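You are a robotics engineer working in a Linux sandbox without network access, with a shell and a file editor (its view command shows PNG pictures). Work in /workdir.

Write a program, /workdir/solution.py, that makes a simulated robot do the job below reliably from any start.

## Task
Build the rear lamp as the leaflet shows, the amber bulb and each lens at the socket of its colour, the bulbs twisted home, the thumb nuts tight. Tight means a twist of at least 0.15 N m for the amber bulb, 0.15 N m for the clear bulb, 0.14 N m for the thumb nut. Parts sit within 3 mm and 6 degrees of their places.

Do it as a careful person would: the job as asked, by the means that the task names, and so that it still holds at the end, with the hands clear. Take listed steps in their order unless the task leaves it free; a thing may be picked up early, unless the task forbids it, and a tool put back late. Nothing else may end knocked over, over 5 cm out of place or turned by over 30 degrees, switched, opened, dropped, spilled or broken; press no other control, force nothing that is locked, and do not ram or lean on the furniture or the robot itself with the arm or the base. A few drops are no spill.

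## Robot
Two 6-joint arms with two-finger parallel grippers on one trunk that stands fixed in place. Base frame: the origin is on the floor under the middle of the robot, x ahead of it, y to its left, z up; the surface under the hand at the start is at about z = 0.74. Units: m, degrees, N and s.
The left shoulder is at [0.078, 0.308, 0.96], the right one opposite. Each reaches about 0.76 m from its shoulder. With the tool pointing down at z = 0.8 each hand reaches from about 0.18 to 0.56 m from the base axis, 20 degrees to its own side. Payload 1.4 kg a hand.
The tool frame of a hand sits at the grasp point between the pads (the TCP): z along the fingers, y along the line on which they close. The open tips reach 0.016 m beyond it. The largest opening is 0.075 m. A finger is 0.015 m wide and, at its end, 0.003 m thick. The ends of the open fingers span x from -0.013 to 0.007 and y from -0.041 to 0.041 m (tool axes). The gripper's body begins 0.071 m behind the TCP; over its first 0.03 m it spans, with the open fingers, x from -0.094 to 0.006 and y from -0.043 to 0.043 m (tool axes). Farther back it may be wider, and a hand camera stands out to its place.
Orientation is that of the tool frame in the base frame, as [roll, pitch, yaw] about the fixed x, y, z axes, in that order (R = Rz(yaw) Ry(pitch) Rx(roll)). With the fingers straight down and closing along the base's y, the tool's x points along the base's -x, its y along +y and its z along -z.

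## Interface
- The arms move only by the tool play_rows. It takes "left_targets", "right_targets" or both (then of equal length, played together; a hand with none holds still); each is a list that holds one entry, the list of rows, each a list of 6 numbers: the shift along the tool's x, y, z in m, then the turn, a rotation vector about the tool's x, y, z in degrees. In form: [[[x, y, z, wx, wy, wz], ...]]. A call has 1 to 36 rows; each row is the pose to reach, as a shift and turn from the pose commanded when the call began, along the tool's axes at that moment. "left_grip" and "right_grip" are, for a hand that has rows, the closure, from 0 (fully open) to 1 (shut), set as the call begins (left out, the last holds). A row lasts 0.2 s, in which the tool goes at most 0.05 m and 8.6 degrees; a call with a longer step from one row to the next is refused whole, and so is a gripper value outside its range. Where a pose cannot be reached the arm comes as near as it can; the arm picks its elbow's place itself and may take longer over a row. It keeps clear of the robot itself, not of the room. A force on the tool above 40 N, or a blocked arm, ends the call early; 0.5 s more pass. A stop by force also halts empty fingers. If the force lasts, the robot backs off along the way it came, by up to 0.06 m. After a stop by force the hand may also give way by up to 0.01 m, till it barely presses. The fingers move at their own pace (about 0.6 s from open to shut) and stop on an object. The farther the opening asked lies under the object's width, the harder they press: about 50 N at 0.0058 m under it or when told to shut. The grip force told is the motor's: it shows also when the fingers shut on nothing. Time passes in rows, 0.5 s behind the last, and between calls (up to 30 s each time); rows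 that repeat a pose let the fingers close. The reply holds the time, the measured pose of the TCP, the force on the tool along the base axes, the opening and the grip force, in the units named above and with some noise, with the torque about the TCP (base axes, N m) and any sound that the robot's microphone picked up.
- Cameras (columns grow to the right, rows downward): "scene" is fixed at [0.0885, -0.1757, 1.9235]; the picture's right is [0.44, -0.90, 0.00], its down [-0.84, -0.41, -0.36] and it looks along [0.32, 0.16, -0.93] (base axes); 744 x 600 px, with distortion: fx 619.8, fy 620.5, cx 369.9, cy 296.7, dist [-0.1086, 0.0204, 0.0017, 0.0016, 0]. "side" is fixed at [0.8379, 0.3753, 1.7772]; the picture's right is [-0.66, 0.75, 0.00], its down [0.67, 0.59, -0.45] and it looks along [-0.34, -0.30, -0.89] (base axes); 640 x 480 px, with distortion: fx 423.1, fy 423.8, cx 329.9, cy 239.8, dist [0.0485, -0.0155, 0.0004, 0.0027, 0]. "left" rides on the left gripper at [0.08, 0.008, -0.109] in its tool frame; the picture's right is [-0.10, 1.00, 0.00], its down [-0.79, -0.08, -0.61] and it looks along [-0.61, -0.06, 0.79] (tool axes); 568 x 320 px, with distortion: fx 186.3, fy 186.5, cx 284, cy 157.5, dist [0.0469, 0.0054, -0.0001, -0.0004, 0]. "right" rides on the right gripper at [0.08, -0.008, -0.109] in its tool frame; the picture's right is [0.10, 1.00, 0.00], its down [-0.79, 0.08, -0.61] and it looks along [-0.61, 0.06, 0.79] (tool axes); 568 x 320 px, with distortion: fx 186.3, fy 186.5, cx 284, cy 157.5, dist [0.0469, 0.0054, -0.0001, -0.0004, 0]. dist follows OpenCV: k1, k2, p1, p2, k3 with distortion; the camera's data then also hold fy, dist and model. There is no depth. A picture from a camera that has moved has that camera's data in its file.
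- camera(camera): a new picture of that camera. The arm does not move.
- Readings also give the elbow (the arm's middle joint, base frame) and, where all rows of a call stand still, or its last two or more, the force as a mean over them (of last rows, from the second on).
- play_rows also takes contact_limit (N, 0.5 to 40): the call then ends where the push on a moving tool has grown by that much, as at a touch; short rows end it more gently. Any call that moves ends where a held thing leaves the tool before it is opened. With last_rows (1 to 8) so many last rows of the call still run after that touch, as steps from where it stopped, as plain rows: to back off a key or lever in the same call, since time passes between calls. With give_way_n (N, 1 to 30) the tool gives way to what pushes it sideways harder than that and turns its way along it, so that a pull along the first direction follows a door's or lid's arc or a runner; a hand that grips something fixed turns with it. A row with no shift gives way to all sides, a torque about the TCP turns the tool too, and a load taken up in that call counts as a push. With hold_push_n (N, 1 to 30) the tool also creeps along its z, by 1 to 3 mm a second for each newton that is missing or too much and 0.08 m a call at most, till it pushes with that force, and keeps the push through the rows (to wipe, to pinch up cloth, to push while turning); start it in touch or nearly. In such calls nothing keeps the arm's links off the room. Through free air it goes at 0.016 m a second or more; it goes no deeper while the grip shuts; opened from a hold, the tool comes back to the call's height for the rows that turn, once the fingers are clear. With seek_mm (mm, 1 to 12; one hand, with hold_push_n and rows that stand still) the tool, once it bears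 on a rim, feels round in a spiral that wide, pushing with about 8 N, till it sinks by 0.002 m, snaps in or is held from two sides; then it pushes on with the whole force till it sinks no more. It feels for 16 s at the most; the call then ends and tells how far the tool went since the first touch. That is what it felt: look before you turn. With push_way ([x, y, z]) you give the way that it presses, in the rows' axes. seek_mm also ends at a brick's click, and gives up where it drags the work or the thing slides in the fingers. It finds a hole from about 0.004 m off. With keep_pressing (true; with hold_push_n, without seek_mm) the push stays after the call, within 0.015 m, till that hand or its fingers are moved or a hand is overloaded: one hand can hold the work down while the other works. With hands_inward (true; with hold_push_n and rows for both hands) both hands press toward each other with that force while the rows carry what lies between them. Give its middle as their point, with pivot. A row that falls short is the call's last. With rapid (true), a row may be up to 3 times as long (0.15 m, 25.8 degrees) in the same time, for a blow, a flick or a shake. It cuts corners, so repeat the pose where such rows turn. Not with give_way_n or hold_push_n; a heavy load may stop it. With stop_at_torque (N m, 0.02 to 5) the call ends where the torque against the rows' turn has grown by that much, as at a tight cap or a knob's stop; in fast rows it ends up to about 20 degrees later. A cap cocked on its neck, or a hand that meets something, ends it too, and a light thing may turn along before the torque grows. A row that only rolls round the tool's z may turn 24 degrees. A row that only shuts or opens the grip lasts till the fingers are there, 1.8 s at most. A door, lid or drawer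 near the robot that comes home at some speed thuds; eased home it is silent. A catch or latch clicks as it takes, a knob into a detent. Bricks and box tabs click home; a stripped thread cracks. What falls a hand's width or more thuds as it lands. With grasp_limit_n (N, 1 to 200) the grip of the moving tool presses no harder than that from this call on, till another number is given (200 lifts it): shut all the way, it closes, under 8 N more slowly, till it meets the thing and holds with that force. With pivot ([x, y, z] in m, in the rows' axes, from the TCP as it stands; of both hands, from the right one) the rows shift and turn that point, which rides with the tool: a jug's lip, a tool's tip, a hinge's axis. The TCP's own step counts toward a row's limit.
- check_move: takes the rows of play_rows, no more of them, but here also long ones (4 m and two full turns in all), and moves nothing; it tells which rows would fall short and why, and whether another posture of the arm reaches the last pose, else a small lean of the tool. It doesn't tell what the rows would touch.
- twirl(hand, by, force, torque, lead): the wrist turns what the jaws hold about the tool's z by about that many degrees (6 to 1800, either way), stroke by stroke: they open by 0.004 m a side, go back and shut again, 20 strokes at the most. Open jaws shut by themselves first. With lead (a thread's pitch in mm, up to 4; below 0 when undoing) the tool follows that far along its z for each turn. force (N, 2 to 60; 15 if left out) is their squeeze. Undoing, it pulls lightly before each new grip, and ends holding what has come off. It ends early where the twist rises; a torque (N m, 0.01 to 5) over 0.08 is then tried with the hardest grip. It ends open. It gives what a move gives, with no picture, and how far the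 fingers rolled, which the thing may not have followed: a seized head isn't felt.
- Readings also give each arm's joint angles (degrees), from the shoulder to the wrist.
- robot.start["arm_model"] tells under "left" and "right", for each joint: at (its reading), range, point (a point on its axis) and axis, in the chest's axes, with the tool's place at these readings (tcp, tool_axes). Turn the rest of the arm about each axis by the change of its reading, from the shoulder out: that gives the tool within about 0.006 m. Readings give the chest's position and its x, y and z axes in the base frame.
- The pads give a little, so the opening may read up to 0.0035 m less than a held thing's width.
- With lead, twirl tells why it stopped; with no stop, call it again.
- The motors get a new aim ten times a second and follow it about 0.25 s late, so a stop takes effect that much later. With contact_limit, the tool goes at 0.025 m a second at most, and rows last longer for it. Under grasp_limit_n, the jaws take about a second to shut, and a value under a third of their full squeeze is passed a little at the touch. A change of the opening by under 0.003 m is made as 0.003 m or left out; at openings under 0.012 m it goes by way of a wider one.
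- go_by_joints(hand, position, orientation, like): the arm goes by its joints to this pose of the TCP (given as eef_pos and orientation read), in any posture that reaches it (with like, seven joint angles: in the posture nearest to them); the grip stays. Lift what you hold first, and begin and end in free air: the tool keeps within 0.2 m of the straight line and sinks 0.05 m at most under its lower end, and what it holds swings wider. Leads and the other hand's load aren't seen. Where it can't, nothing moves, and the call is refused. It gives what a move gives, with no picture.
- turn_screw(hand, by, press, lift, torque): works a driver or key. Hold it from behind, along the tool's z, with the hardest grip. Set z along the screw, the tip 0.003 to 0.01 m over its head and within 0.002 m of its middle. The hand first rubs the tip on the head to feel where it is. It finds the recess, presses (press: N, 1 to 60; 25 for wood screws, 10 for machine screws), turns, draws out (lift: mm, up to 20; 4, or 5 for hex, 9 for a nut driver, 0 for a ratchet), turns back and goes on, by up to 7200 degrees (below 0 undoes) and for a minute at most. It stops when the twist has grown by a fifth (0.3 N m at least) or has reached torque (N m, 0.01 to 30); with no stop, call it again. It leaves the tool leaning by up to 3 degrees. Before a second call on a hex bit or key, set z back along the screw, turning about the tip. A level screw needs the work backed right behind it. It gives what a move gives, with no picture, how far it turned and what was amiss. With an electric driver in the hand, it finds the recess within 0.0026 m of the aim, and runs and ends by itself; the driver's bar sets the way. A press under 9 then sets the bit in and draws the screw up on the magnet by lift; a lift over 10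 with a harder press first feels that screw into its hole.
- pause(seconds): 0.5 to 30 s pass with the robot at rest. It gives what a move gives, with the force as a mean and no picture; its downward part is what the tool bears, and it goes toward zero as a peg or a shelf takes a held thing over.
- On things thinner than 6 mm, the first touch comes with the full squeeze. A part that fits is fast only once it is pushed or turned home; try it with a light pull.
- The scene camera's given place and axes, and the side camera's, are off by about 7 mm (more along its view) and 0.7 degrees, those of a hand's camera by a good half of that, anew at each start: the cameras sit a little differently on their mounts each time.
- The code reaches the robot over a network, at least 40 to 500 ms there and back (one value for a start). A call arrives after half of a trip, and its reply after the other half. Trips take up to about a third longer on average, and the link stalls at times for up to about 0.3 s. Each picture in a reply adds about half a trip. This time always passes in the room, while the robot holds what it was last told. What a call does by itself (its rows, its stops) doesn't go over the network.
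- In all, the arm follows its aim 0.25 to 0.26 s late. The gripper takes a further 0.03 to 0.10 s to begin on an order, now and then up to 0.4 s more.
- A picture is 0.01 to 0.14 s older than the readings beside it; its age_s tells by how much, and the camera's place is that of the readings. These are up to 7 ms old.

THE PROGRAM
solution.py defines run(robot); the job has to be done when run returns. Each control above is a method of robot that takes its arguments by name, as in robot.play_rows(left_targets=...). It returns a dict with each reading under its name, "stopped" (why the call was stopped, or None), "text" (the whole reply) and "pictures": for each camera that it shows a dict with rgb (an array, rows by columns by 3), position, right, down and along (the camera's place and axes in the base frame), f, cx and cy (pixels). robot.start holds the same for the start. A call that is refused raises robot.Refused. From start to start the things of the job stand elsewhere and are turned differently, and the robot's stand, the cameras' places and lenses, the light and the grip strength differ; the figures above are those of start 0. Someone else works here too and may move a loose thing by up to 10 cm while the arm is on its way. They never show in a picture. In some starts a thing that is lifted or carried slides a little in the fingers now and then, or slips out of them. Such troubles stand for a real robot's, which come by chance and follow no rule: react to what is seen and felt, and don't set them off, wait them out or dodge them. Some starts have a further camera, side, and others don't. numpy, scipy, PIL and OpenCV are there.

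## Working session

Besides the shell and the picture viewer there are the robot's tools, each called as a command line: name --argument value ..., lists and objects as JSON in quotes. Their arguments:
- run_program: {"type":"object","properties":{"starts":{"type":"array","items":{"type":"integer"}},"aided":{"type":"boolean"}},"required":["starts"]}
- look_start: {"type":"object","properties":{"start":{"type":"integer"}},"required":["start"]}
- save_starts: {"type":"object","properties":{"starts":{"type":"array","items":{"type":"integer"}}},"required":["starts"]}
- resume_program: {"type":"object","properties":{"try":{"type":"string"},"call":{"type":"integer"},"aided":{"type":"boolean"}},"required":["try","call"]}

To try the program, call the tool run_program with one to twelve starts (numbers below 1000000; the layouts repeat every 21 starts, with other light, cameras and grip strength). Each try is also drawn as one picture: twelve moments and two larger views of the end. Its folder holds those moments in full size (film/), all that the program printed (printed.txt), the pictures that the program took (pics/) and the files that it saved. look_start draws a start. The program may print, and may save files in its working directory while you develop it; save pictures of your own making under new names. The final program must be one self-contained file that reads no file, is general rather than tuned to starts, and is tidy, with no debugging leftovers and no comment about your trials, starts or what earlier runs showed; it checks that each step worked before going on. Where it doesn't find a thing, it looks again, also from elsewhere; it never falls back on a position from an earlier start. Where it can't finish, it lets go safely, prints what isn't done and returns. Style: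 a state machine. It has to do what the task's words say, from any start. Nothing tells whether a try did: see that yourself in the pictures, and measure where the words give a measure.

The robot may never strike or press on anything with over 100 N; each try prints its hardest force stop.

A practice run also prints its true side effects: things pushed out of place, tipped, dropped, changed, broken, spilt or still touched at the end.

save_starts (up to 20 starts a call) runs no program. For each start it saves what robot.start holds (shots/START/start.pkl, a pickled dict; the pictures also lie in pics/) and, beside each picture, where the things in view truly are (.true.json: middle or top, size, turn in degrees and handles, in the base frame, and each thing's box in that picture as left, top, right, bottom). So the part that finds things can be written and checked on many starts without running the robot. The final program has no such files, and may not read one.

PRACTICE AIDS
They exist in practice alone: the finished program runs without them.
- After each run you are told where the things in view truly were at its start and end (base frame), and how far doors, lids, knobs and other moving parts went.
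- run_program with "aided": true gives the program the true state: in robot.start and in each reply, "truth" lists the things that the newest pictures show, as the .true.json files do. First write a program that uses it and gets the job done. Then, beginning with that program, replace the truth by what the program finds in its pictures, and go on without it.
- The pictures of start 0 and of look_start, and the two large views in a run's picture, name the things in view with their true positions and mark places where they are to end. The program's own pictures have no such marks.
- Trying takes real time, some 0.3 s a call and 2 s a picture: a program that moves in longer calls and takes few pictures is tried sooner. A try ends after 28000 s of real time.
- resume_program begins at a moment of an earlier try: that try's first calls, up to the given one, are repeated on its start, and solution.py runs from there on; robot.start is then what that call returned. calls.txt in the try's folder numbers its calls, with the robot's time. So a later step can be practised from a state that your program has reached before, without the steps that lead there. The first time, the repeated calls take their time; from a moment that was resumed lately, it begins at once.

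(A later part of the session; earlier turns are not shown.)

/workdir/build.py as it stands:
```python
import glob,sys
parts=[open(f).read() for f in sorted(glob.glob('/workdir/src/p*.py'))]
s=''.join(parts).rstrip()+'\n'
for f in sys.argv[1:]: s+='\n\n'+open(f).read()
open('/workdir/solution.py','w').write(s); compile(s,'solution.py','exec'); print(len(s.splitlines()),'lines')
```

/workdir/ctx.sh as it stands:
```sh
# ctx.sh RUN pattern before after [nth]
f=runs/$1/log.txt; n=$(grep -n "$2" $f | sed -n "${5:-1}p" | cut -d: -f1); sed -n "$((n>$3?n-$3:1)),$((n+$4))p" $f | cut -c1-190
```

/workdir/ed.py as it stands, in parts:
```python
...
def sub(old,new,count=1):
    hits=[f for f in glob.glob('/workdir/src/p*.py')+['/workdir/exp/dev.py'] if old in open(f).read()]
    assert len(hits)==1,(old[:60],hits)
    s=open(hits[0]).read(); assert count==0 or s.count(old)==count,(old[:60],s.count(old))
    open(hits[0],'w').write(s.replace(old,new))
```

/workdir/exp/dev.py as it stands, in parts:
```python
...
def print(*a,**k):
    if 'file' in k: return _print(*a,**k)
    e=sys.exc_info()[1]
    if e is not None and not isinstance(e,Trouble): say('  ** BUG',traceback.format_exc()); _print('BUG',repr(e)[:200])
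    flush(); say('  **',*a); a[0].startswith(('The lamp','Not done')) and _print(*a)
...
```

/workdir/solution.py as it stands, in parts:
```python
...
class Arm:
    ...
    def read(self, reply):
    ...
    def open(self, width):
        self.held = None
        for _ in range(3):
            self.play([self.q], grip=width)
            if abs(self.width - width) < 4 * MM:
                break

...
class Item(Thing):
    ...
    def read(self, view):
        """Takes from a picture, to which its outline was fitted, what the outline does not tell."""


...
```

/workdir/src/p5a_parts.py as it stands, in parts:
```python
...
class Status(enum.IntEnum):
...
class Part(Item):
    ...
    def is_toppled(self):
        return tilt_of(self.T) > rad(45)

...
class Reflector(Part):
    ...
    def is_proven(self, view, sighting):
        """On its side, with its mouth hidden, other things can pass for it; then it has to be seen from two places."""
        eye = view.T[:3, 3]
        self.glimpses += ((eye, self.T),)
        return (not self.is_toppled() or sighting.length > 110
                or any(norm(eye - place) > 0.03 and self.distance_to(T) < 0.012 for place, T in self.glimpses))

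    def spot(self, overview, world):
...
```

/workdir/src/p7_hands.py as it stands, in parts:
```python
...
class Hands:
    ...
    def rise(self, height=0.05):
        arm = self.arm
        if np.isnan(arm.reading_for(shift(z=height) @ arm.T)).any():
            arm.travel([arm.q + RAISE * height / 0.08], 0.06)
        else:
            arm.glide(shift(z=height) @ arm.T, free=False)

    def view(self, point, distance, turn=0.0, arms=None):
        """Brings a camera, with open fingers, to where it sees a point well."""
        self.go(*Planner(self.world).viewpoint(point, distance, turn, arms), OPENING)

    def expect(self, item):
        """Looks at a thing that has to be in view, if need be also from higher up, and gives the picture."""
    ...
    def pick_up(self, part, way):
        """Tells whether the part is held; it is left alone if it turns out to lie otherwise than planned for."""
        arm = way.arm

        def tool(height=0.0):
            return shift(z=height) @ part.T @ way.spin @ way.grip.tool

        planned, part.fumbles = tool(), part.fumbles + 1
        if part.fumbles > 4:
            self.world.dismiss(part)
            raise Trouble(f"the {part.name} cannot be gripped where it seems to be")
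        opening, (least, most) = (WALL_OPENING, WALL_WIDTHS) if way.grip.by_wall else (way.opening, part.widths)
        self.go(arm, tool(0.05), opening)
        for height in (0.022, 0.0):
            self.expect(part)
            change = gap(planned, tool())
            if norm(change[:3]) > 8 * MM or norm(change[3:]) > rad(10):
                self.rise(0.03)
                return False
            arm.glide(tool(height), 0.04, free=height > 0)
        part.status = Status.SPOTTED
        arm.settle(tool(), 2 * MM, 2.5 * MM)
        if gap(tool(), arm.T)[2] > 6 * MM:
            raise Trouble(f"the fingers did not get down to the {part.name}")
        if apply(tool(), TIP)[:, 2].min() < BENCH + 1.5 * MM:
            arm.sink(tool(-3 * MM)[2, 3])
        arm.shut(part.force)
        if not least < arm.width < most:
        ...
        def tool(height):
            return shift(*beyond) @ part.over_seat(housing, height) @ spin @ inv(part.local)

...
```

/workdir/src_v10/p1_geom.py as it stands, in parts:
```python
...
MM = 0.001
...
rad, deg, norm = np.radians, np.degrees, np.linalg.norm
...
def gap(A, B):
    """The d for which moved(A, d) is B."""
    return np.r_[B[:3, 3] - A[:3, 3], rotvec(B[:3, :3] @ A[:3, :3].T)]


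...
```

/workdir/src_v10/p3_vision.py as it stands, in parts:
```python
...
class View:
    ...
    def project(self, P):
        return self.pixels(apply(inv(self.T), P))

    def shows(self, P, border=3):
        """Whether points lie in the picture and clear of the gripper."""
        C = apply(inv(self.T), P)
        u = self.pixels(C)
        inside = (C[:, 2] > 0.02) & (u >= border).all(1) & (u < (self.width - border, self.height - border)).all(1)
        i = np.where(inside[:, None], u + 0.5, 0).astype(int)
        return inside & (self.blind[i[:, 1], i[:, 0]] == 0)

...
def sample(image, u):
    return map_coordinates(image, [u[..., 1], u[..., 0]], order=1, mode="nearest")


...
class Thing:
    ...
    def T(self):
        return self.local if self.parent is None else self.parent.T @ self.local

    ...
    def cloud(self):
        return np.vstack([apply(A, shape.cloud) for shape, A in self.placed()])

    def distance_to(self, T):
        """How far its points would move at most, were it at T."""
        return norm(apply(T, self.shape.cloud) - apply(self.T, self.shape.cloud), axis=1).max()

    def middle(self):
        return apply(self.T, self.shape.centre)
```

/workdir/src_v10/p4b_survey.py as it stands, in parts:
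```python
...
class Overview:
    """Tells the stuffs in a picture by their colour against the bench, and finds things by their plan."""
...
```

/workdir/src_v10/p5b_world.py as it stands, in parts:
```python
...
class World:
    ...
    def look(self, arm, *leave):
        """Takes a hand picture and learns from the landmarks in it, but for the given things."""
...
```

```bash
cd /workdir && sed -n '147,158p;162,166p;202,290p' runs/092_start236/log.txt | grep -v "survey [lr]" | cut -c1-170
```

```text
FETCH reflector @255 t512
  pick reflector [591.6 167.  764. ] left cost 3.1 lean 30 pitch 30 -> [ 415.7 -144.   751.2]
  L258 seal 1.00/516e[1,7,-1] | refl? 0.21>0.42/164e[-4,27,3]t61/0
  L260 seal 0.99/540e[1,7,0] | refl? 0.19>0.52/123e[-4,27,3]t61/0
  ** fetch: the reflector is not where it was
RECOVER reflector @261 t531
SURVEY reflector @262 t532
INSPECT reflector @262 t532
  L264 housing 0.87/319e[6,4,0] | seal 1.00/352e[1,7,0] | refl? 0.10>0.48/122e[-4,27,3]t61/0
  L266 seal 0.99/356e[1,7,0] | refl? 0.23>0.46/144e[-4,27,3]t61/0
  L268 seal 0.94/239e[-1,9,-1] | refl 0.20>0.70/88e[10,16,0]t61/62
SURVEY reflector @268 t548
INSPECT reflector @275 t565
  L277 refl? 0.22>0.47/92e[-150,150,-5]t61/0
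  L279 refl? 0.21>0.78/56e[-150,150,-5]t61/0
  L281 seal 0.99/164e[-1,9,-1] | refl? 0.26>0.66/66e[-150,150,-5]t61/0
SURVEY reflector @281 t584
SURVEY reflector @343 t685
  survey scene [ 336. -656.  542.] leaflet  | reflector block  | bulb block  | reflector e[8,0,-5]t61/0
INSPECT reflector @345 t690
  L348 housing 0.80/305e[4,5,0] | refl? 0.22>0.45/142e[8,0,-5]t61/0
  L350 seal 0.97/479e[-1,9,-1] | refl? 0.32>0.45/166e[8,0,-5]t61/0
  L352 seal 0.96/159e[0,8,-1] | refl 0.14>0.67/74e[10,16,0]t61/62
SURVEY reflector @352 t707
INSPECT reflector @352 t707
  L354 housing 0.85/312e[5,5,0] | seal 1.00/292e[0,8,-1] | refl? 0.40>0.64/53e[10,16,0]t61/62
  L356 seal 0.98/426e[0,8,-1] | refl? 0.44>0.45/160e[10,16,0]t61/62
  L358 seal 1.00/179e[0,8,-1] | refl 0.59~0.52/77e[1,6,1]t61/61
SURVEY reflector @358 t729
  survey scene [ 336. -656.  542.] leaflet  | reflector block  | bulb block  | reflector LOST
  survey side [ 336. -656.  542.] leaflet  | reflector block  | bulb block  | reflector LOST
INSPECT reflector @365 t746
  L367 refl? 0.19>0.43/113e[-150,150,-5]t61/0
  L369 refl? 0.16>0.60/63e[-150,150,-5]t61/0
  L371 seal 1.00/161e[0,8,-1] | refl? 0.12>0.66/65e[-150,150,-5]t61/0
SURVEY reflector @371 t765
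  survey scene [ 336. -656.  542.] leaflet  | reflector block  | bulb block  | reflector LOST
  survey side [ 336. -656.  542.] leaflet  | reflector block  | bulb block  | reflector LOST
  L380 seal 1.00/333e[0,8,-1]
INSPECT reflector @381 t783
  L383 housing 0.85/309e[5,6,0] | seal 1.00/356e[0,8,-1] | refl? 0.16>0.56/117e[-12,24,-5]t61/0
  L385 seal 0.99/379e[0,9,-1] | refl? 0.19>0.48/140e[-12,24,-5]t61/0
  L387 seal 0.93/233e[-2,9,-1] | refl 0.21>0.63/85e[10,17,1]t61/62
SURVEY reflector @387 t802
  survey scene [ 336. -656.  542.] leaflet  | reflector block  | bulb block  | reflector LOST
  survey side [ 336. -656.  542.] leaflet  | reflector block  | bulb block  | reflector LOST
  L396 seal 1.00/337e[-2,9,-1]
  L399 housing 0.90/295e[4,6,0]
  L402 seal 0.99/476e[-2,9,-1]
  L407 housing 0.87/343e[4,6,0]
  L410 bezel 0.73/314e[7,8,-1] | clear lens 0.76/111e[7,6,1]
  L413 red lens 0.88/124e[9,4,0]
  L416 bezel 0.84/344e[7,8,-1]
SURVEY reflector @417 t846
  survey scene [ 334. -656.  542.] leaflet  | reflector block  | bulb block  | reflector e[8,2,-5]t61/0
INSPECT reflector @419 t852
  L422 housing 0.78/307e[4,6,0] | seal 1.00/219e[-2,10,-1] | refl? 0.28>0.43/140e[8,2,-5]t61/0
  L424 seal 0.97/475e[-2,10,-1] | refl? 0.23>0.45/85e[8,2,-5]t61/0
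  L426 seal 0.97/154e[-2,10,-1] | refl? 0.16>0.43/152e[10,16,0]t61/62
SURVEY reflector @426 t868
INSPECT reflector @426 t868
  L428 housing 0.85/310e[4,6,0] | seal 1.00/293e[-2,9,-1] | refl? 0.42>0.46/154e[10,16,0]t61/62
  L430 seal 0.97/437e[-2,10,-1] | refl? 0.42>0.45/161e[10,16,0]t61/62
  L432 seal 1.00/179e[-1,10,-1] | refl 0.56~0.53/77e[0,7,0]t61/62
SURVEY reflector @432 t889
  survey scene [ 336. -656.  542.] leaflet  | reflector block  | bulb block  | reflector LOST
  survey side [ 336. -656.  542.] leaflet  | reflector block  | bulb block  | reflector LOST
INSPECT reflector @439 t906
  L441 refl? 0.20>0.44/92e[-152,152,-5]t61/0
  L443 refl? 0.20>0.73/58e[-152,152,-5]t61/0
  L445 seal 0.99/166e[-1,10,-1] | refl? 0.16>0.69/66e[-152,152,-5]t61/0
SURVEY reflector @445 t925
  survey scene [ 336. -656.  542.] leaflet  | reflector block  | bulb block  | reflector LOST
  survey side [ 336. -656.  542.] leaflet  | reflector block  | bulb block  | reflector LOST
  L454 seal 1.00/335e[-1,10,-1]
INSPECT reflector @455 t942
  L457 housing 0.84/308e[5,6,0] | seal 1.00/352e[-1,10,-1] | refl? 0.22>0.48/149e[-12,24,-5]t61/0
  L459 seal 0.97/352e[-1,10,-1] | refl? 0.32>0.53/85e[-12,24,-5]t61/0
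  L461 seal 0.96/237e[-2,11,-1] | refl 0.26>0.67/93e[0,9,-1]t61/61
FETCH reflector @461 t959
  pick reflector [596.1 149.2 760.2] right cost 6.4 lean 66 pitch 54 WALL -> [576.   28.2 753.3]
  L467 seal 0.95/233e[-2,11,-1] | refl 0.60~0.62/169e[0,9,-1]t61/61
  L469 seal 0.89/200e[-2,11,-1] | refl 0.65~0.67/130e[0,9,0]t61/61
  settled [ 1.  -1.1  0.8] 0
  shut 0.3 49.8 z55
  L474 refl? 0.38~0.37/80e[-2,13,2]t59/61
  L476 refl? 0.43~0.41/79e[4,11,1]t58/63
  release reflector off [-0.4  0.   0.2] tilt 0.3 F [-3.3 -2.5  4.4]
  L480 refl 0.34>0.63/297e[3,9,1]t62/63
FETCH reflector @480 t1011
  pick reflector [564.   15.6 760.6] right cost 2.4 lean 43 pitch 20 -> [ 416.5 -139.3  751.1]
  L482 refl 0.72~0.81/341e[3,10,0]t62/63
```

```bash
cd /workdir && sh ctx.sh 092_start245 "cannot be gripped" 32 60 | grep -v "survey [lr]"
```

```text
  pick reflector [528.5 338.  763.9] left cost 2.4 lean 25 pitch 25 -> [436.  -96.4 751.3]
  L162 seal 0.99/228e[-2,2,0] | refl 0.67~0.68/227e[-2,2,0]
  L164 seal 0.99/216e[-2,2,0] | refl 0.66~0.69/228e[-2,2,0]
  settled [1.  0.4 2.1] 1
  shut 52.4 45.9 z49
  L170 refl 0.65/161e[-1,2,1]t1/1
FIT reflector @170 t391
  L172 housing 0.71~0.70/221e[-3,2,0] | refl 0.71/161e[-3,2,1]t1/1
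  unsure [0.9 0.8] z 0.4 major -44 sight -47 -0.64 tool y 48
  L174 housing 0.82/296e[-3,2,0] | refl 0.66/160e[-3,3,1]t1/1
  settled [-0.4 -0.3 -0.3] 3
  release reflector off [-0.4  0.8  0.4] tilt 0.2 F [ 0.9 -0.4  3.6]
CHECK reflector @184 t423
  seated 0.86 d1.1 [-0.5  0.5 -0.3] t0
  astray 0.83 d1.2 [-0.3  0.7 -0.5] t1
  L189 housing 0.89/334e[-3,1,0] | refl 0.86~0.83/158e[-2,2,0]
FETCH reflector @189 t428
  pick reflector [700.  -11.2 755.7] right cost 11.4 lean 57 pitch 57 WALL -> [ 574. -134.  740.]
  L195 refl 0.57~0.57/205e[-1,4,0]
  L197 refl 0.36>0.60/168e[-13,-5,0]
FETCH reflector @198 t457
  pick reflector [687.8 -19.9 756. ] right cost 8.7 lean 55 pitch 55 -> [ 574. -134.  740.]
  L201 refl 0.21>0.54/198e[-3,5,0]
FETCH reflector @202 t465
  pick reflector [697.6  -9.6 756. ] right cost 11.2 lean 57 pitch 57 WALL -> [ 574. -134.  740.]
  L205 refl 0.65~0.65/201e[-3,6,0]
  L207 refl 0.35>0.70/160e[-14,-2,0]
FETCH reflector @208 t479
  pick reflector [686.8 -17.3 755.9] right cost 8.8 lean 55 pitch 55 -> [ 574. -134.  740.]
  L211 refl 0.31>0.55/202e[-4,5,0]
FETCH reflector @212 t489
  pick reflector [697.  -10.5 755.7] right cost 11.1 lean 57 pitch 57 WALL -> [ 574. -134.  740.]
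  ** fetch: the reflector cannot be gripped where it seems to be
RECOVER reflector @212 t489
SURVEY reflector @214 t493
  survey scene [ 332. -610.  590.] leaflet  | reflector block  | bulb block  | reflector LOST
  survey side [ 332. -610.  590.] leaflet  | reflector block  | bulb block  | reflector LOST
INSPECT reflector @221 t506
  L223 seal 0.99/188e[-1,3,0] | refl 0.22>0.66/70e[6,369,14]t0/67
  L225 refl? 0.21>0.51/65e[6,369,14]t0/67
  L227 seal 1.00/246e[-1,3,0] | refl? 0.35>0.66/72e[6,369,14]t0/67
SURVEY reflector @227 t526
  survey scene [ 332. -610.  590.] leaflet  | reflector block  | bulb block  | reflector LOST
  survey side [ 332. -610.  590.] leaflet  | reflector block  | bulb block  | reflector LOST
INSPECT reflector @234 t542
  L236 seal 0.99/174e[-1,3,0] | refl 0.18>0.69/62e[6,376,13]t0/68
  L238 refl 0.26>0.70/75e[5,366,12]t0/62
FETCH reflector @238 t554
  pick reflector [422.  339.4 775.9] left cost 4.1 lean 8 pitch 55 -> [544.4  22.4 743.1]
  L241 refl 0.42>0.67/69e[7,361,13]t0/70
  L243 refl 0.64~0.68/79e[8,361,13]t0/72
  settled [-1.  -0.  -0.8] 3
  shut 0.0 33.3 z49
  ** fetch: the grip on the reflector is 0 mm wide
RECOVER reflector @250 t596
SURVEY reflector @252 t600
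INSPECT reflector @252 t600
  L255 seal 1.00/231e[-1,3,0] | refl 0.56~0.66/57e[7,361,14]t0/72
FETCH reflector @255 t604
  pick reflector [424.5 333.6 777.5] left cost 8.0 lean 21 pitch 60 -> [552.  110.  753.3]
  L258 refl 0.56>0.69/89e[9,357,14]t0/73
  L260 refl 0.58~0.58/82e[8,356,14]t0/73
  settled [0.9 1.6 1.4] 1
  shut 0.0 33.6 z50
  ** fetch: the grip on the reflector is 0 mm wide
RECOVER reflector @266 t644
SURVEY reflector @268 t648
INSPECT reflector @268 t648
  L271 refl 0.09>0.76/82e[6,340,13]t0/63
  L273 seal 0.99/156e[-1,4,0] | refl 0.39>0.73/70e[9,328,12]t0/68
  L275 seal 1.00/353e[-1,4,0] | refl 0.62~0.66/65e[10,329,12]t0/69
FETCH reflector @275 t670
  pick reflector [427.  302.  776.2] left cost 7.6 lean 15 pitch 60 -> [552.  110.  753.3]
  L278 refl 0.62~0.69/71e[9,329,13]t0/70
  L280 refl 0.65~0.73/81e[9,329,13]t0/70
  settled [0.6 0.4 0.4] 2
  shut 0.0 40.6 z47
  ** fetch: the grip on the reflector is 0 mm wide
RECOVER reflector @286 t712
SURVEY reflector @288 t716
INSPECT reflector @288 t716
  L291 seal 1.00/352e[-1,4,0] | refl 0.64~0.67/67e[10,329,13]t0/70
FETCH reflector @291 t720
  pick reflector [426.8 302.1 777.2] left cost 10.6 lean 19 pitch 60 -> [552.  110.  753.3]
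  L294 refl 0.72~0.68/89e[9,329,13]t0/71
  L296 refl 0.57~0.65/79e[8,329,13]t0/71
  settled [1.1 0.3 0.4] 0
  shut 0.0 0.0 z49
  ** fetch: the grip on the reflector is 0 mm wide
RECOVER reflector @301 t758
SURVEY reflector @303 t761
```

```bash
cd /workdir && sh ctx.sh 092_start245 "force on the tool" 40 30 | grep -v "survey [lr]"
```

```text
  stir [1.9 1.2 4.8] [-2.  -0.4  2.6]
  stir [1.3 0.7 4.2] [-4.2  1.6  2.2]
  release clear bulb off [-0.1  0.5  0.9] tilt 0.5 F [-5.5  2.   3.3]
TURN clear bulb @538 t1241
  turn clear bulb right 0 129 -91
  L541 housing 0.84/310e[-1,4,0]
  L543 housing 0.76/320e[-1,4,0]
  shut 23.6 45.9 z60
  torque 3 5 4 11 14 22 23 50 w 23.6 turned 94
FETCH seal @555 t1267
  pick seal [696.2 350.1 757.6] left cost 9.1 lean 39 pitch 39 -> [436.4 -94.1 790.3]
  L561 seal 0.99/770e[0,4,0]
  L563 seal 0.98/768e[-1,4,0]
  settled [-0.4 -0.6  1.9] 1
  shut 18.0 22.4 z27
  L570 seal 0.97/688e[-1,4,-1]t2/2
FIT seal @570 t1293
  L572 housing 0.78~0.79/459e[-1,4,0] | seal 0.95/688e[-2,3,1]t1/1
  unsure [0.8 0.8] z 0.3 major 19 sight -1 -0.3 tool y 108
  L574 housing 0.80/520e[-1,3,0] | seal 0.94/688e[-2,4,0]
  settled [ 0.8 -0.1 -0. ] 1
  stir [ 1.9 -2.   3.1] [0.  0.1 2.2]
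  release seal off [-2.2 -0.6 14.5] tilt 0.2 F [-1.6  4.6 -0.1]
CHECK seal @579 t1315
  seated 0.64 d1.3 [-0.8  0.9 -0. ] t0
  astray 0.87 d11.0 [-0.5 -0.6  4.7] t6
  L582 housing 0.77~0.50/231e[-1,4,0] | seal? 0.64>0.87/291e[-2,4,0]
  L587 housing 0.76/372e[-1,4,0]
  pressed [-0.8  0.2  5.3] True h -1.0
  L598 housing? 0.65/318e[-1,4,0] | bezel 0.98/120e[0,5,0]
  pressed [0. 0. 0.] True h -0.4
CHECK seal @602 t1371
  seated 0.77 d0.9 [-0.5  0.4 -0.2] t0
  astray 0.78 d1.0 [-0.5  0.4 -0.2] t1
  L607 housing 0.65~0.71/359e[-1,4,0] | seal 0.77~0.78/445e[-1,4,0]
FETCH red lens @607 t1376
  pick red lens [ 423.5 -374.4  759. ] right cost 0.8 lean 5 pitch 5 -> [435.5 -93.8 775.4]
  L609 housing 0.95/181e[-1,3,0] | clear lens 0.79/49e[2,4,1] | nut? 1.00/19e[1,4,0] | nut 1.00/58e[0,3,0] | red lens 0.90/153e[1,4,0]
  L611 housing 0.90/156e[-1,3,0] | clear lens 0.92/49e[2,4,1] | nut 1.00/21e[1,4,0] | nut 1.00/73e[0,3,0] | red lens 0.75~0.75/169e[1,4,0]
  settled [ 1.1 -0.9  0.2] 3
  ** fetch: the right arm stopped: stopped in row 1 (right hand): the force on the tool passed its limit at 40 N (the readings are from after the stop); the commanded pose is now the measure
RECOVER red lens @616 t1394
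SURVEY red lens @619 t1398
INSPECT red lens @619 t1398
  L622 housing 0.94/92e[-2,3,0] | bezel 0.84/99e[0,5,0] | amber lens 0.79/177e[2,4,0] | clear lens 0.90/49e[1,4,1] | nut 1.00/40e[1,4,0] | nut 1.00/35e[0,4,0] | red lens 0.17>0.79/146e[1,4,0
FETCH red lens @622 t1402
  pick red lens [ 423.2 -379.3  759. ] right cost 0.9 lean 5 pitch 5 -> [434.7 -94.9 775.2]
  L625 bezel 0.95/158e[0,5,0] | amber lens 0.94/77e[2,4,0] | clear lens 0.86/122e[1,4,1] | nut 1.00/34e[1,4,-1] | red lens 0.89/157e[1,3,0]
  L627 amber lens 0.88/80e[2,4,0] | clear lens 0.82/131e[1,4,1] | nut 1.00/37e[1,4,-1] | red lens 0.86/163e[1,3,0]
  settled [0.9 0.5 0. ] 2
  shut 57.7 22.0 z28
  L634 red lens 0.88/119e[1,4,-1]t1/3
FIT red lens @634 t1420
  L636 housing 0.94/341e[-1,5,0] | red lens 0.75/119e[-2,6,-1]t3/1
  unsure [0.8 0.8] z 0.6 major 13 sight 15 -0.83 tool y 98
  settled [-0.4  0.2 -1.8] 0
  L638 housing 0.96/357e[-1,5,0] | red lens 0.84/121e[-1,5,-1]t3/2
  stir [2.5 1.6 3.7] [-0.9  0.6  1.2]
  release red lens off [-0.7  0.9  3.6] tilt 0.3 F [ 1.6  1.5 -1.2]
CHECK red lens @642 t1439
  seated 0.86 d1.9 [-1.3  1.   0.4] t0
  astray 0.87 d2.0 [-1.4  1.3  0.2] t1
  L645 housing 0.95/322e[0,5,0] | red lens 0.86~0.87/130e[1,5,1]
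FETCH amber lens @645 t1442
  pick amber lens [ 514.6 -506.2  759.3] right cost 1.1 lean 15 pitch 15 -> [413.5 -23.  775.4]
  L647 bezel 0.95/198e[0,5,0] | clear lens 0.72/103e[1,4,1] | amber lens 0.86/147e[2,4,0]
  L649 bezel 0.93/178e[0,5,0] | amber lens 0.79~0.78/156e[1,3,0]
  settled [-0.6 -0.1 -0.5] 0
  shut 57.7 22.3 z27
  L655 amber lens 0.81/109e[0,4,0]t2/1
FIT amber lens @655 t1456
```

```bash
cd /workdir && sh ctx.sh 092_start246 "is not where it was" 14 75 | grep -v "survey [lr]" | cut -c1-160
```

```text
  L88 housing 0.89/206e[-3,3,0] | refl 0.74/255e[-3,2,1]t2/1
  settled [ 0.5  1.1 -0.1] 1
  release reflector off [1.5 0.8 2.2] tilt 0.6 F [-0.6 -0.9  2.3]
CHECK reflector @96 t205
  seated 0.70 d1.7 [-0.6 -0.5  0.4] t1
  astray 0.80 d8.2 [ 1.2  3.2 -6.1] t3
  L99 seal 1.00/249e[-3,3,0] | housing 0.96/276e[-3,2,0] | refl 0.70~0.80/245e[-3,2,1]
FETCH reflector @99 t209
  pick reflector [505.8 578.7 761.3] left cost 4.5 lean 39 pitch 30 -> [426.5   0.4 751.2]
  L102 refl 0.33>0.69/156e[-6,15,1]t62/62
FETCH reflector @103 t220
  pick reflector [507.2 593.1 760.8] left cost 2.3 lean 47 pitch 15 -> [419.3  72.9 751.3]
  L105 refl? 0.23>0.43/113e[-6,15,1]t62/62
  L107 refl? 0.20>0.45/87e[-6,15,1]t62/62
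  ** fetch: the reflector is not where it was
RECOVER reflector @108 t235
SURVEY reflector @109 t237
INSPECT reflector @109 t237
  L111 seal 0.99/112e[-4,3,0] | refl 0.38>0.55/166e[-3,4,-1]t62/68
FETCH reflector @111 t241
  pick reflector [509.9 582.4 759.4] left cost 4.6 lean 26 pitch 50 -> [421.6 612.4 743.1]
  L114 refl 0.34>0.72/161e[-9,18,1]t62/75
FETCH reflector @115 t262
  pick reflector [504.1 596.2 760.6] left cost 3.1 lean 46 pitch 30 -> [419.4  72.7 751.3]
  L117 refl? 0.26>0.37/158e[-9,18,1]t62/75
  L119 refl? 0.23>0.41/212e[-9,18,1]t62/75
  ** fetch: the reflector is not where it was
RECOVER reflector @120 t276
SURVEY reflector @121 t278
INSPECT reflector @121 t278
  L123 refl? 0.36>0.49/74e[-9,18,1]t62/75
  L125 seal 0.99/107e[-4,3,0] | refl 0.42>0.62/207e[-4,3,2]t62/60
FETCH reflector @125 t286
  pick reflector [508.7 580.9 762. ] left cost 3.5 lean 36 pitch 30 -> [426.4   0.  751.2]
  ** fetch: the reflector cannot be gripped where it seems to be
RECOVER reflector @125 t286
SURVEY reflector @127 t291
  survey scene [ 330. -510.  686.] leaflet  | reflector block  | bulb block  | reflector LOST
  survey side [ 330. -510.  686.] leaflet  | reflector block  | bulb block  | reflector LOST
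INSPECT reflector @134 t300
  L136 refl? 0.22>0.58/57e[-91,-134,-4]t62/0
  L138 seal 1.00/365e[-3,3,0] | refl? 0.20>0.68/82e[-92,-135,-4]t62/0
  L140 refl 0.25>0.69/68e[-91,-154,17]t62/64
SURVEY reflector @140 t320
  survey scene [ 330. -508.  688.] leaflet  | reflector block  | bulb block  | reflector LOST
  survey side [ 330. -508.  688.] leaflet  | reflector block  | bulb block  | reflector LOST
INSPECT reflector @147 t335
  L149 refl? 0.24>0.40/73e[-93,-132,-4]t62/0
  L151 seal 1.00/361e[-3,4,0] | refl? 0.26>0.71/94e[-93,-132,-4]t62/0
  L153 refl 0.26>0.72/62e[-95,-131,17]t62/66
SURVEY reflector @153 t355
  survey scene [ 330. -508.  688.] leaflet  | reflector block  | bulb block  | reflector LOST
  survey side [ 330. -508.  688.] leaflet  | reflector block  | bulb block  | reflector LOST
  L162 seal 1.00/502e[-3,4,0]
INSPECT reflector @163 t371
  L165 seal 0.98/471e[-3,4,0] | refl 0.69/228e[-2,4,0] | refl? 0.20>0.45/65e[34,187,0]
  L167 seal 1.00/296e[-3,4,0] | refl? 0.15>0.25/134e[34,187,0]
  L169 refl? 0.20>0.26/86e[-4,3,2]t62/60
SURVEY reflector @169 t385
INSPECT reflector @169 t385
  L171 seal 1.00/358e[-3,4,0] | refl 0.57>0.63/160e[-4,2,2]t62/63
FETCH reflector @171 t393
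  pick reflector [508.6 580.4 761.7] left cost 4.6 lean 31 pitch 35 -> [419.6  74.9 751.4]
  L174 seal 0.94/179e[-3,4,0] | refl 0.63~0.72/302e[-5,3,1]t62/62
  L176 seal 0.90/171e[-3,4,0] | refl 0.78~0.85/308e[-5,3,1]t62/62
  settled [0.3 1.2 0.9] 1
  shut 52.2 55.3 z39
  L182 refl 0.83/255e[-5,5,2]t62/61
FIT reflector @182 t416
  L184 red lens 0.80/66e[-1,4,0] | housing 0.91/285e[-2,5,0] | refl 0.76/253e[-2,6,0]t2/4
  unsure [0.8 0.8] z 0.5 major 85 sight -168 -1.0 tool y -35
  L186 red lens 0.79/88e[-1,4,0] | housing 0.86/390e[-2,4,0] | refl 0.75/255e[-2,6,-1]t5/1
  settled [1.  0.1 0.6] 2
  release reflector off [-1.1  0.5  1.8] tilt 0.3 F [-0.2  1.5  3.5]
CHECK reflector @195 t446
  seated 0.61 d2.6 [-0.8  0.6 -1.1] t2
  astray 0.78 d8.7 [ 1.6  4.1 -6.3] t3
  L198 housing 0.84/389e[-4,4,0] | refl? 0.61>0.78/202e[-5,4,0]
  seated 0.69 d1.0 [-0.1 -0.2  0.7] t0
  astray 0.73 d2.6 [-1.  -1.2  1.7] t2
  L200 red lens 0.85/116e[-1,4,0] | nut 1.00/59e[-1,4,-1] | housing 0.88/451e[-3,4,0] | refl 0.69~0.73/235e[-4,4,1]
FETCH reflector @200 t453
  pick reflector [659.4  46.  755.8] left cost 3.6 lean 45 pitch 45 -> [530. 192. 740.]
  L203 bezel 0.87/224e[-3,5,-1] | refl 0.59~0.60/218e[-2,4,0]
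  L205 bezel 0.87/219e[-3,5,-1] | refl 0.62~0.66/207e[-2,4,0]
  settled [-0.7 -1.1  0.5] 0
```

```bash
cd /workdir && python3 woodset.py 2>&1 | tail -70
```

```text
074_start57 57 true    0.75 215 0.13 0.02 0.75
074_start57 59 true    0.69 157 0.01 0.18 0.85
074_start57 92 true    0.62 251 0.00 0.32 0.65
077_start32 37 true    0.58 261 0.05 0.00 0.88
077_start37 51 true    0.56 210 0.00 0.00 0.97
079_start50 53 PHANTOM 0.75 72 0.11 0.00 0.85
079_start50 164 PHANTOM 0.72 63 0.18 0.16 0.57
079_start50 177 PHANTOM 0.57 59 0.09 0.16 0.66
079_start50 182 PHANTOM 0.63 76 0.09 0.57 0.28
079_start78 53 true    0.69 213 0.15 0.02 0.79
079_start78 57 true    0.63 159 0.02 0.17 0.83
079_start78 86 true    0.62 252 0.00 0.31 0.68
084_start53 37 true    0.51 413 0.02 0.05 0.89
084_start68 217 true    0.55 140 0.00 0.20 0.77
084_start68 237 true    0.62 221 0.00 0.27 0.70
084_start99 35 PHANTOM 0.65 67 0.00 0.39 0.47
084_start99 37 true    0.66 231 0.12 0.01 0.83
084_start99 56 true    0.64 328 0.05 0.05 0.83
084_start99 161 true    0.73 264 0.09 0.11 0.69
084_start99 327 PHANTOM 0.73 66 0.26 0.08 0.52
084_start99 384 PHANTOM 0.70 69 0.26 0.63 0.11
084_start99 394 PHANTOM 0.67 64 0.00 0.22 0.64
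084_start99 425 PHANTOM 0.70 88 0.97 0.00 0.00
084_start99 442 PHANTOM 0.70 69 0.95 0.00 0.00
084_start99 456 PHANTOM 0.64 70 0.95 0.00 0.00
084_start99 471 PHANTOM 0.66 68 0.98 0.00 0.00
084_start99 505 PHANTOM 0.42 67 0.25 0.62 0.10
084_start99 519 PHANTOM 0.74 70 0.23 0.11 0.55
084_start99 529 PHANTOM 0.74 68 0.27 0.11 0.57
084_start99 542 PHANTOM 0.49 58 0.09 0.66 0.28
084_start99 552 PHANTOM 0.43 66 0.12 0.62 0.26
087_start120 53 true    0.61 266 0.05 0.00 0.62
087_start120 55 true    0.67 164 0.09 0.00 0.73
087_start120 57 true    0.62 174 0.02 0.23 0.72
087_start120 87 true    0.62 273 0.00 0.32 0.66
087_start141 55 true    0.60 244 0.06 0.01 0.73
087_start141 67 true    0.62 142 0.02 0.21 0.76
087_start141 69 true    0.63 146 0.01 0.22 0.71
087_start141 98 true    0.65 254 0.00 0.33 0.64
092_start236 461 true    0.67 93 0.00 0.35 0.59
092_start236 480 true    0.63 297 0.00 0.22 0.80
092_start245 238 PHANTOM 0.70 75 0.97 0.00 0.01
092_start245 255 PHANTOM 0.66 57 0.83 0.00 0.09
092_start245 275 PHANTOM 0.66 65 0.98 0.00 0.00
092_start245 291 PHANTOM 0.67 67 0.98 0.00 0.00
092_start246 51 true    0.63 239 0.05 0.02 0.76
092_start246 53 true    0.65 168 0.02 0.23 0.73
092_start246 83 true    0.68 258 0.00 0.37 0.61
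092_start246 102 true    0.69 156 0.00 0.07 0.83
092_start246 111 true    0.55 166 0.00 0.08 0.85
092_start246 114 true    0.72 161 0.00 0.14 0.82
092_start246 171 true    0.63 160 0.01 0.20 0.73
```

```bash
cd /workdir && cp -r src src_v11 && cat > e_3.py <<'EOF'
from ed import sub
sub('''        """On its side, with its mouth hidden, other things can pass for it; then it has to be seen from two places."""
        eye = view.T[:3, 3]
        self.glimpses += ((eye, self.T),)
        return (not self.is_toppled() or sighting.length > 110
                or any(norm(eye - place) > 0.03 and self.distance_to(T) < 0.012 for place, T in self.glimpses))
''','''        """On its side, with its mouth hidden, other things can pass for it. Then it has to look like metal, and to be
        seen from two places."""
        eye, body = view.T[:3, 3], 0.8 * self.cloud() + 0.2 * self.middle()
        self.glimpses += ((eye, self.T),)
        if not self.is_toppled() or sighting.length > 110:
            return True
        metal = sample(Overview(view).stuffs["metal"], view.project(body)) @ view.shows(body)
        return (metal > 0.45 * view.shows(body).sum()
                and any(norm(eye - place) > 0.03 and self.distance_to(T) < 0.012 for place, T in self.glimpses))
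''')
sub('''        """Tells whether the part is held; it is left alone if it turns out to lie otherwise than planned for."""
''','''        """Tells whether the part is held; it is left to be inspected if it seems to lie otherwise than planned for.
        Its outline between the fingers can mislead, so the third try goes by that inspection."""
''')
sub('''            self.expect(part)
            change = gap(planned, tool())
            if norm(change[:3]) > 8 * MM or norm(change[3:]) > rad(10):
                self.rise(0.03)
                return False
''','''            if part.fumbles == 3:
                self.world.look(arm)
            else:
                self.expect(part)
            change = gap(planned, tool())
            if norm(change[:3]) > 8 * MM or norm(change[3:]) > rad(10):
                part.status = Status.SPOTTED
                self.rise(0.03)
                return False
''')
EOF
python3 e_3.py; grep -n "def sample" -A8 src/p3_vision.py; grep -n "def shows" -A12 src/p3_vision.py;  grep -n "def project" -A12 src/p3_vision.py; grep -n "def put" -A14 src/p*.py; cat ckl.py
```

```text
79:def sample(image, u):
80-    return map_coordinates(image, [u[..., 1], u[..., 0]], order=1, mode="nearest")
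81-
82-
83-def edge_step(tone, steps):
84-    return norm(steps, axis=0) if tone == ANY else np.max(steps, axis=0)
85-
86-
87-class Contour:
36:    def shows(self, P, border=3):
37-        """Whether points lie in the picture and clear of the gripper."""
38-        C = apply(inv(self.T), P)
39-        u = self.pixels(C)
40-        inside = (C[:, 2] > 0.02) & (u >= border).all(1) & (u < (self.width - border, self.height - border)).all(1)
41-        i = np.where(inside[:, None], u + 0.5, 0).astype(int)
42-        return inside & (self.blind[i[:, 1], i[:, 0]] == 0)
43-
44-    def blank(self, P, margin):
45-        hull = cv2.convexHull(np.round(self.project(P)).astype(np.int32))
46-        cv2.fillConvexPoly(self.blind, hull, 1)
47-        cv2.polylines(self.blind, [hull], True, 1, 2 * margin + 1)
48-
33:    def project(self, P):
34-        return self.pixels(apply(inv(self.T), P))
35-
36-    def shows(self, P, border=3):
37-        """Whether points lie in the picture and clear of the gripper."""
38-        C = apply(inv(self.T), P)
39-        u = self.pixels(C)
40-        inside = (C[:, 2] > 0.02) & (u >= border).all(1) & (u < (self.width - border, self.height - border)).all(1)
41-        i = np.where(inside[:, None], u + 0.5, 0).astype(int)
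42-        return inside & (self.blind[i[:, 1], i[:, 0]] == 0)
43-
44-    def blank(self, P, margin):
45-        hull = cv2.convexHull(np.round(self.project(P)).astype(np.int32))
src/p3_vision.py:289:    def put(self, T, cov, parent=None):
src/p3_vision.py-290-        self.parent, self.local = parent, T if parent is None else inv(parent.T) @ T
src/p3_vision.py-291-        self.belief.reset(self, self.axes().T @ cov @ self.axes())
src/p3_vision.py-292-
src/p3_vision.py-293-    def loosen(self, cov):
src/p3_vision.py-294-        self.belief.loosen(self, self.axes().T @ cov @ self.axes())
src/p3_vision.py-295-
src/p3_vision.py-296-    def nudge(self, d):
src/p3_vision.py-297-        self.local = moved(self.local, d)
src/p3_vision.py-298-
src/p3_vision.py-299-    def axes(self):
src/p3_vision.py-300-        return np.eye(6) if self.parent is None else np.kron(np.eye(2), self.parent.T[:3, :3])
src/p3_vision.py-301-
src/p3_vision.py-302-    @property
src/p3_vision.py-303-    def T(self):
--
src/p7_hands.py:162:    def put_aside(self):
src/p7_hands.py-163-        """Puts the held part down: a plate on its rest, any other at a free spot clear of the housing, at a pinch
src/p7_hands.py-164-        just as it hangs."""
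src/p7_hands.py-165-        part, housing, as_held = self.arm.held, self.world.housing, []
src/p7_hands.py-166-        if isinstance(part, Plate):
src/p7_hands.py-167-            goals = [self.world.rests[part].T @ shift(0, y * MM, part.raised) for y in (0, 20, -20)]
src/p7_hands.py-168-        else:
src/p7_hands.py-169-            around = apply(housing.T, box((-200, 200), (-90, 90), (0, 0)))
src/p7_hands.py-170-            spots = Planner(self.world, part).free_spots(part, [around])
src/p7_hands.py-171-            spots.sort(key=lambda spot: spot[0] + 5 * norm(spot[1] - part.middle()[:2]))
src/p7_hands.py-172-            goals = [T for _, (x, y) in spots for T in part.set_downs(x, y)]
src/p7_hands.py-173-            as_held = [part.resting(part.T[:3, :3], x, y) for _, (x, y) in spots]
src/p7_hands.py-174-        options = (T for lenient in (False, True) for T in goals + as_held * lenient
src/p7_hands.py-175-                   if self.end_spin(T, lenient) is not None)
src/p7_hands.py-176-        self.set_down(next(options, goals[0]))
import pickle,sys,types,glob
src=''.join(open(f).read() for f in sorted(glob.glob('/workdir/src/p*.py')))
sol=types.ModuleType('sol'); sys.modules['sol']=sol; exec(compile(src,'src','exec'),sol.__dict__); globals().update({k:v for k,v in sol.__dict__.items() if k[0]!='_'})
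np.set_printoptions(precision=1,suppress=True,linewidth=200)
def ck(run,n):
    J,s,_=pickle.load(open(glob.glob(f'/workdir/runs/{run:03d}_*')[0]+f'/ck_{n}.pkl','rb')); return J,J.world

import json,re,os
def rdir(run,start): return glob.glob(f'/workdir/runs/{run:03d}_start{start}')[0]
def cks(d): return sorted(int(re.search(r'ck_(\d+)',f).group(1)) for f in glob.glob(d+'/ck_*.pkl'))
def ckd(d,n):
    J,s,_=pickle.load(open(f'{d}/ck_{n}.pkl','rb')); upgrade(J); return J,J.world
class FakeRobot:
    def __init__(s,pic,hand): s.pic,s.hand=pic,hand
    def camera(s,camera): return {'pictures':{camera:s.pic}}
def picture(d,n):
    cams=[int(l.split()[0]) for l in open(d+'/calls.txt') if l.strip().endswith('camera')]
    fs=sorted((f for f in glob.glob(d+'/pics/*.png') if not os.path.basename(f).startswith('000')),key=lambda f:int(os.path.basename(f).split('_')[0]))
    f=fs[cams.index(n)-len(cams)]; p=json.load(open(f[:-4]+'.json')); p['rgb']=cv2.imread(f)[...,::-1]
    return p,os.path.basename(f)[:-4].split('_')[1]
def replay(d,n,k=None,width=None):
    """world at the checkpoint k (default: the last one before n), with picture n"""
    J,w=ckd(d,k if k is not None else max(c for c in cks(d) if c<n)); p,hand=picture(d,n); arm=w.arms[HANDS.index(hand)]
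    arm.robot=FakeRobot(p,hand); arm.set_joints(inverse(hand,View(p).told@inv(arm.mount)))
    if width: arm.width=width
    return J,w,arm,w.picture(arm)
def draw(view,sets,k=3,crop=None):
    im=cv2.resize((255*(view.rgb[...,::-1]/255.)**0.75).astype(np.uint8),None,fx=k,fy=k,interpolation=cv2.INTER_CUBIC)
    for pts,col in sets:
        for u in pts: cv2.circle(im,tuple(np.round((u+0.5)*k-0.5).astype(int)),1,col,-1)
    return im if crop is None else im[crop[1]*k:crop[3]*k,crop[0]*k:crop[2]*k]
def hits(w,view,thing,T):
    own=w.housing.fitted if thing is w.housing else []
    c=Contour(view,thing.features(),T,[p for t in w.things(thing,*own) for p in t.placed()]); m,f=c.match(view,2.)
    return c,m,f

_d=open('/workdir/exp/dev.py').read(); exec(_d[_d.index('def upgrade'):_d.index('def load(')])
```

```bash
cd /workdir && awk 'length>120' src/p*.py; python3 build.py exp/dev.py && python3 -c "
import ast;ast.parse(open('solution.py').read());print('ok')"
```

```text
2933 lines
ok
```

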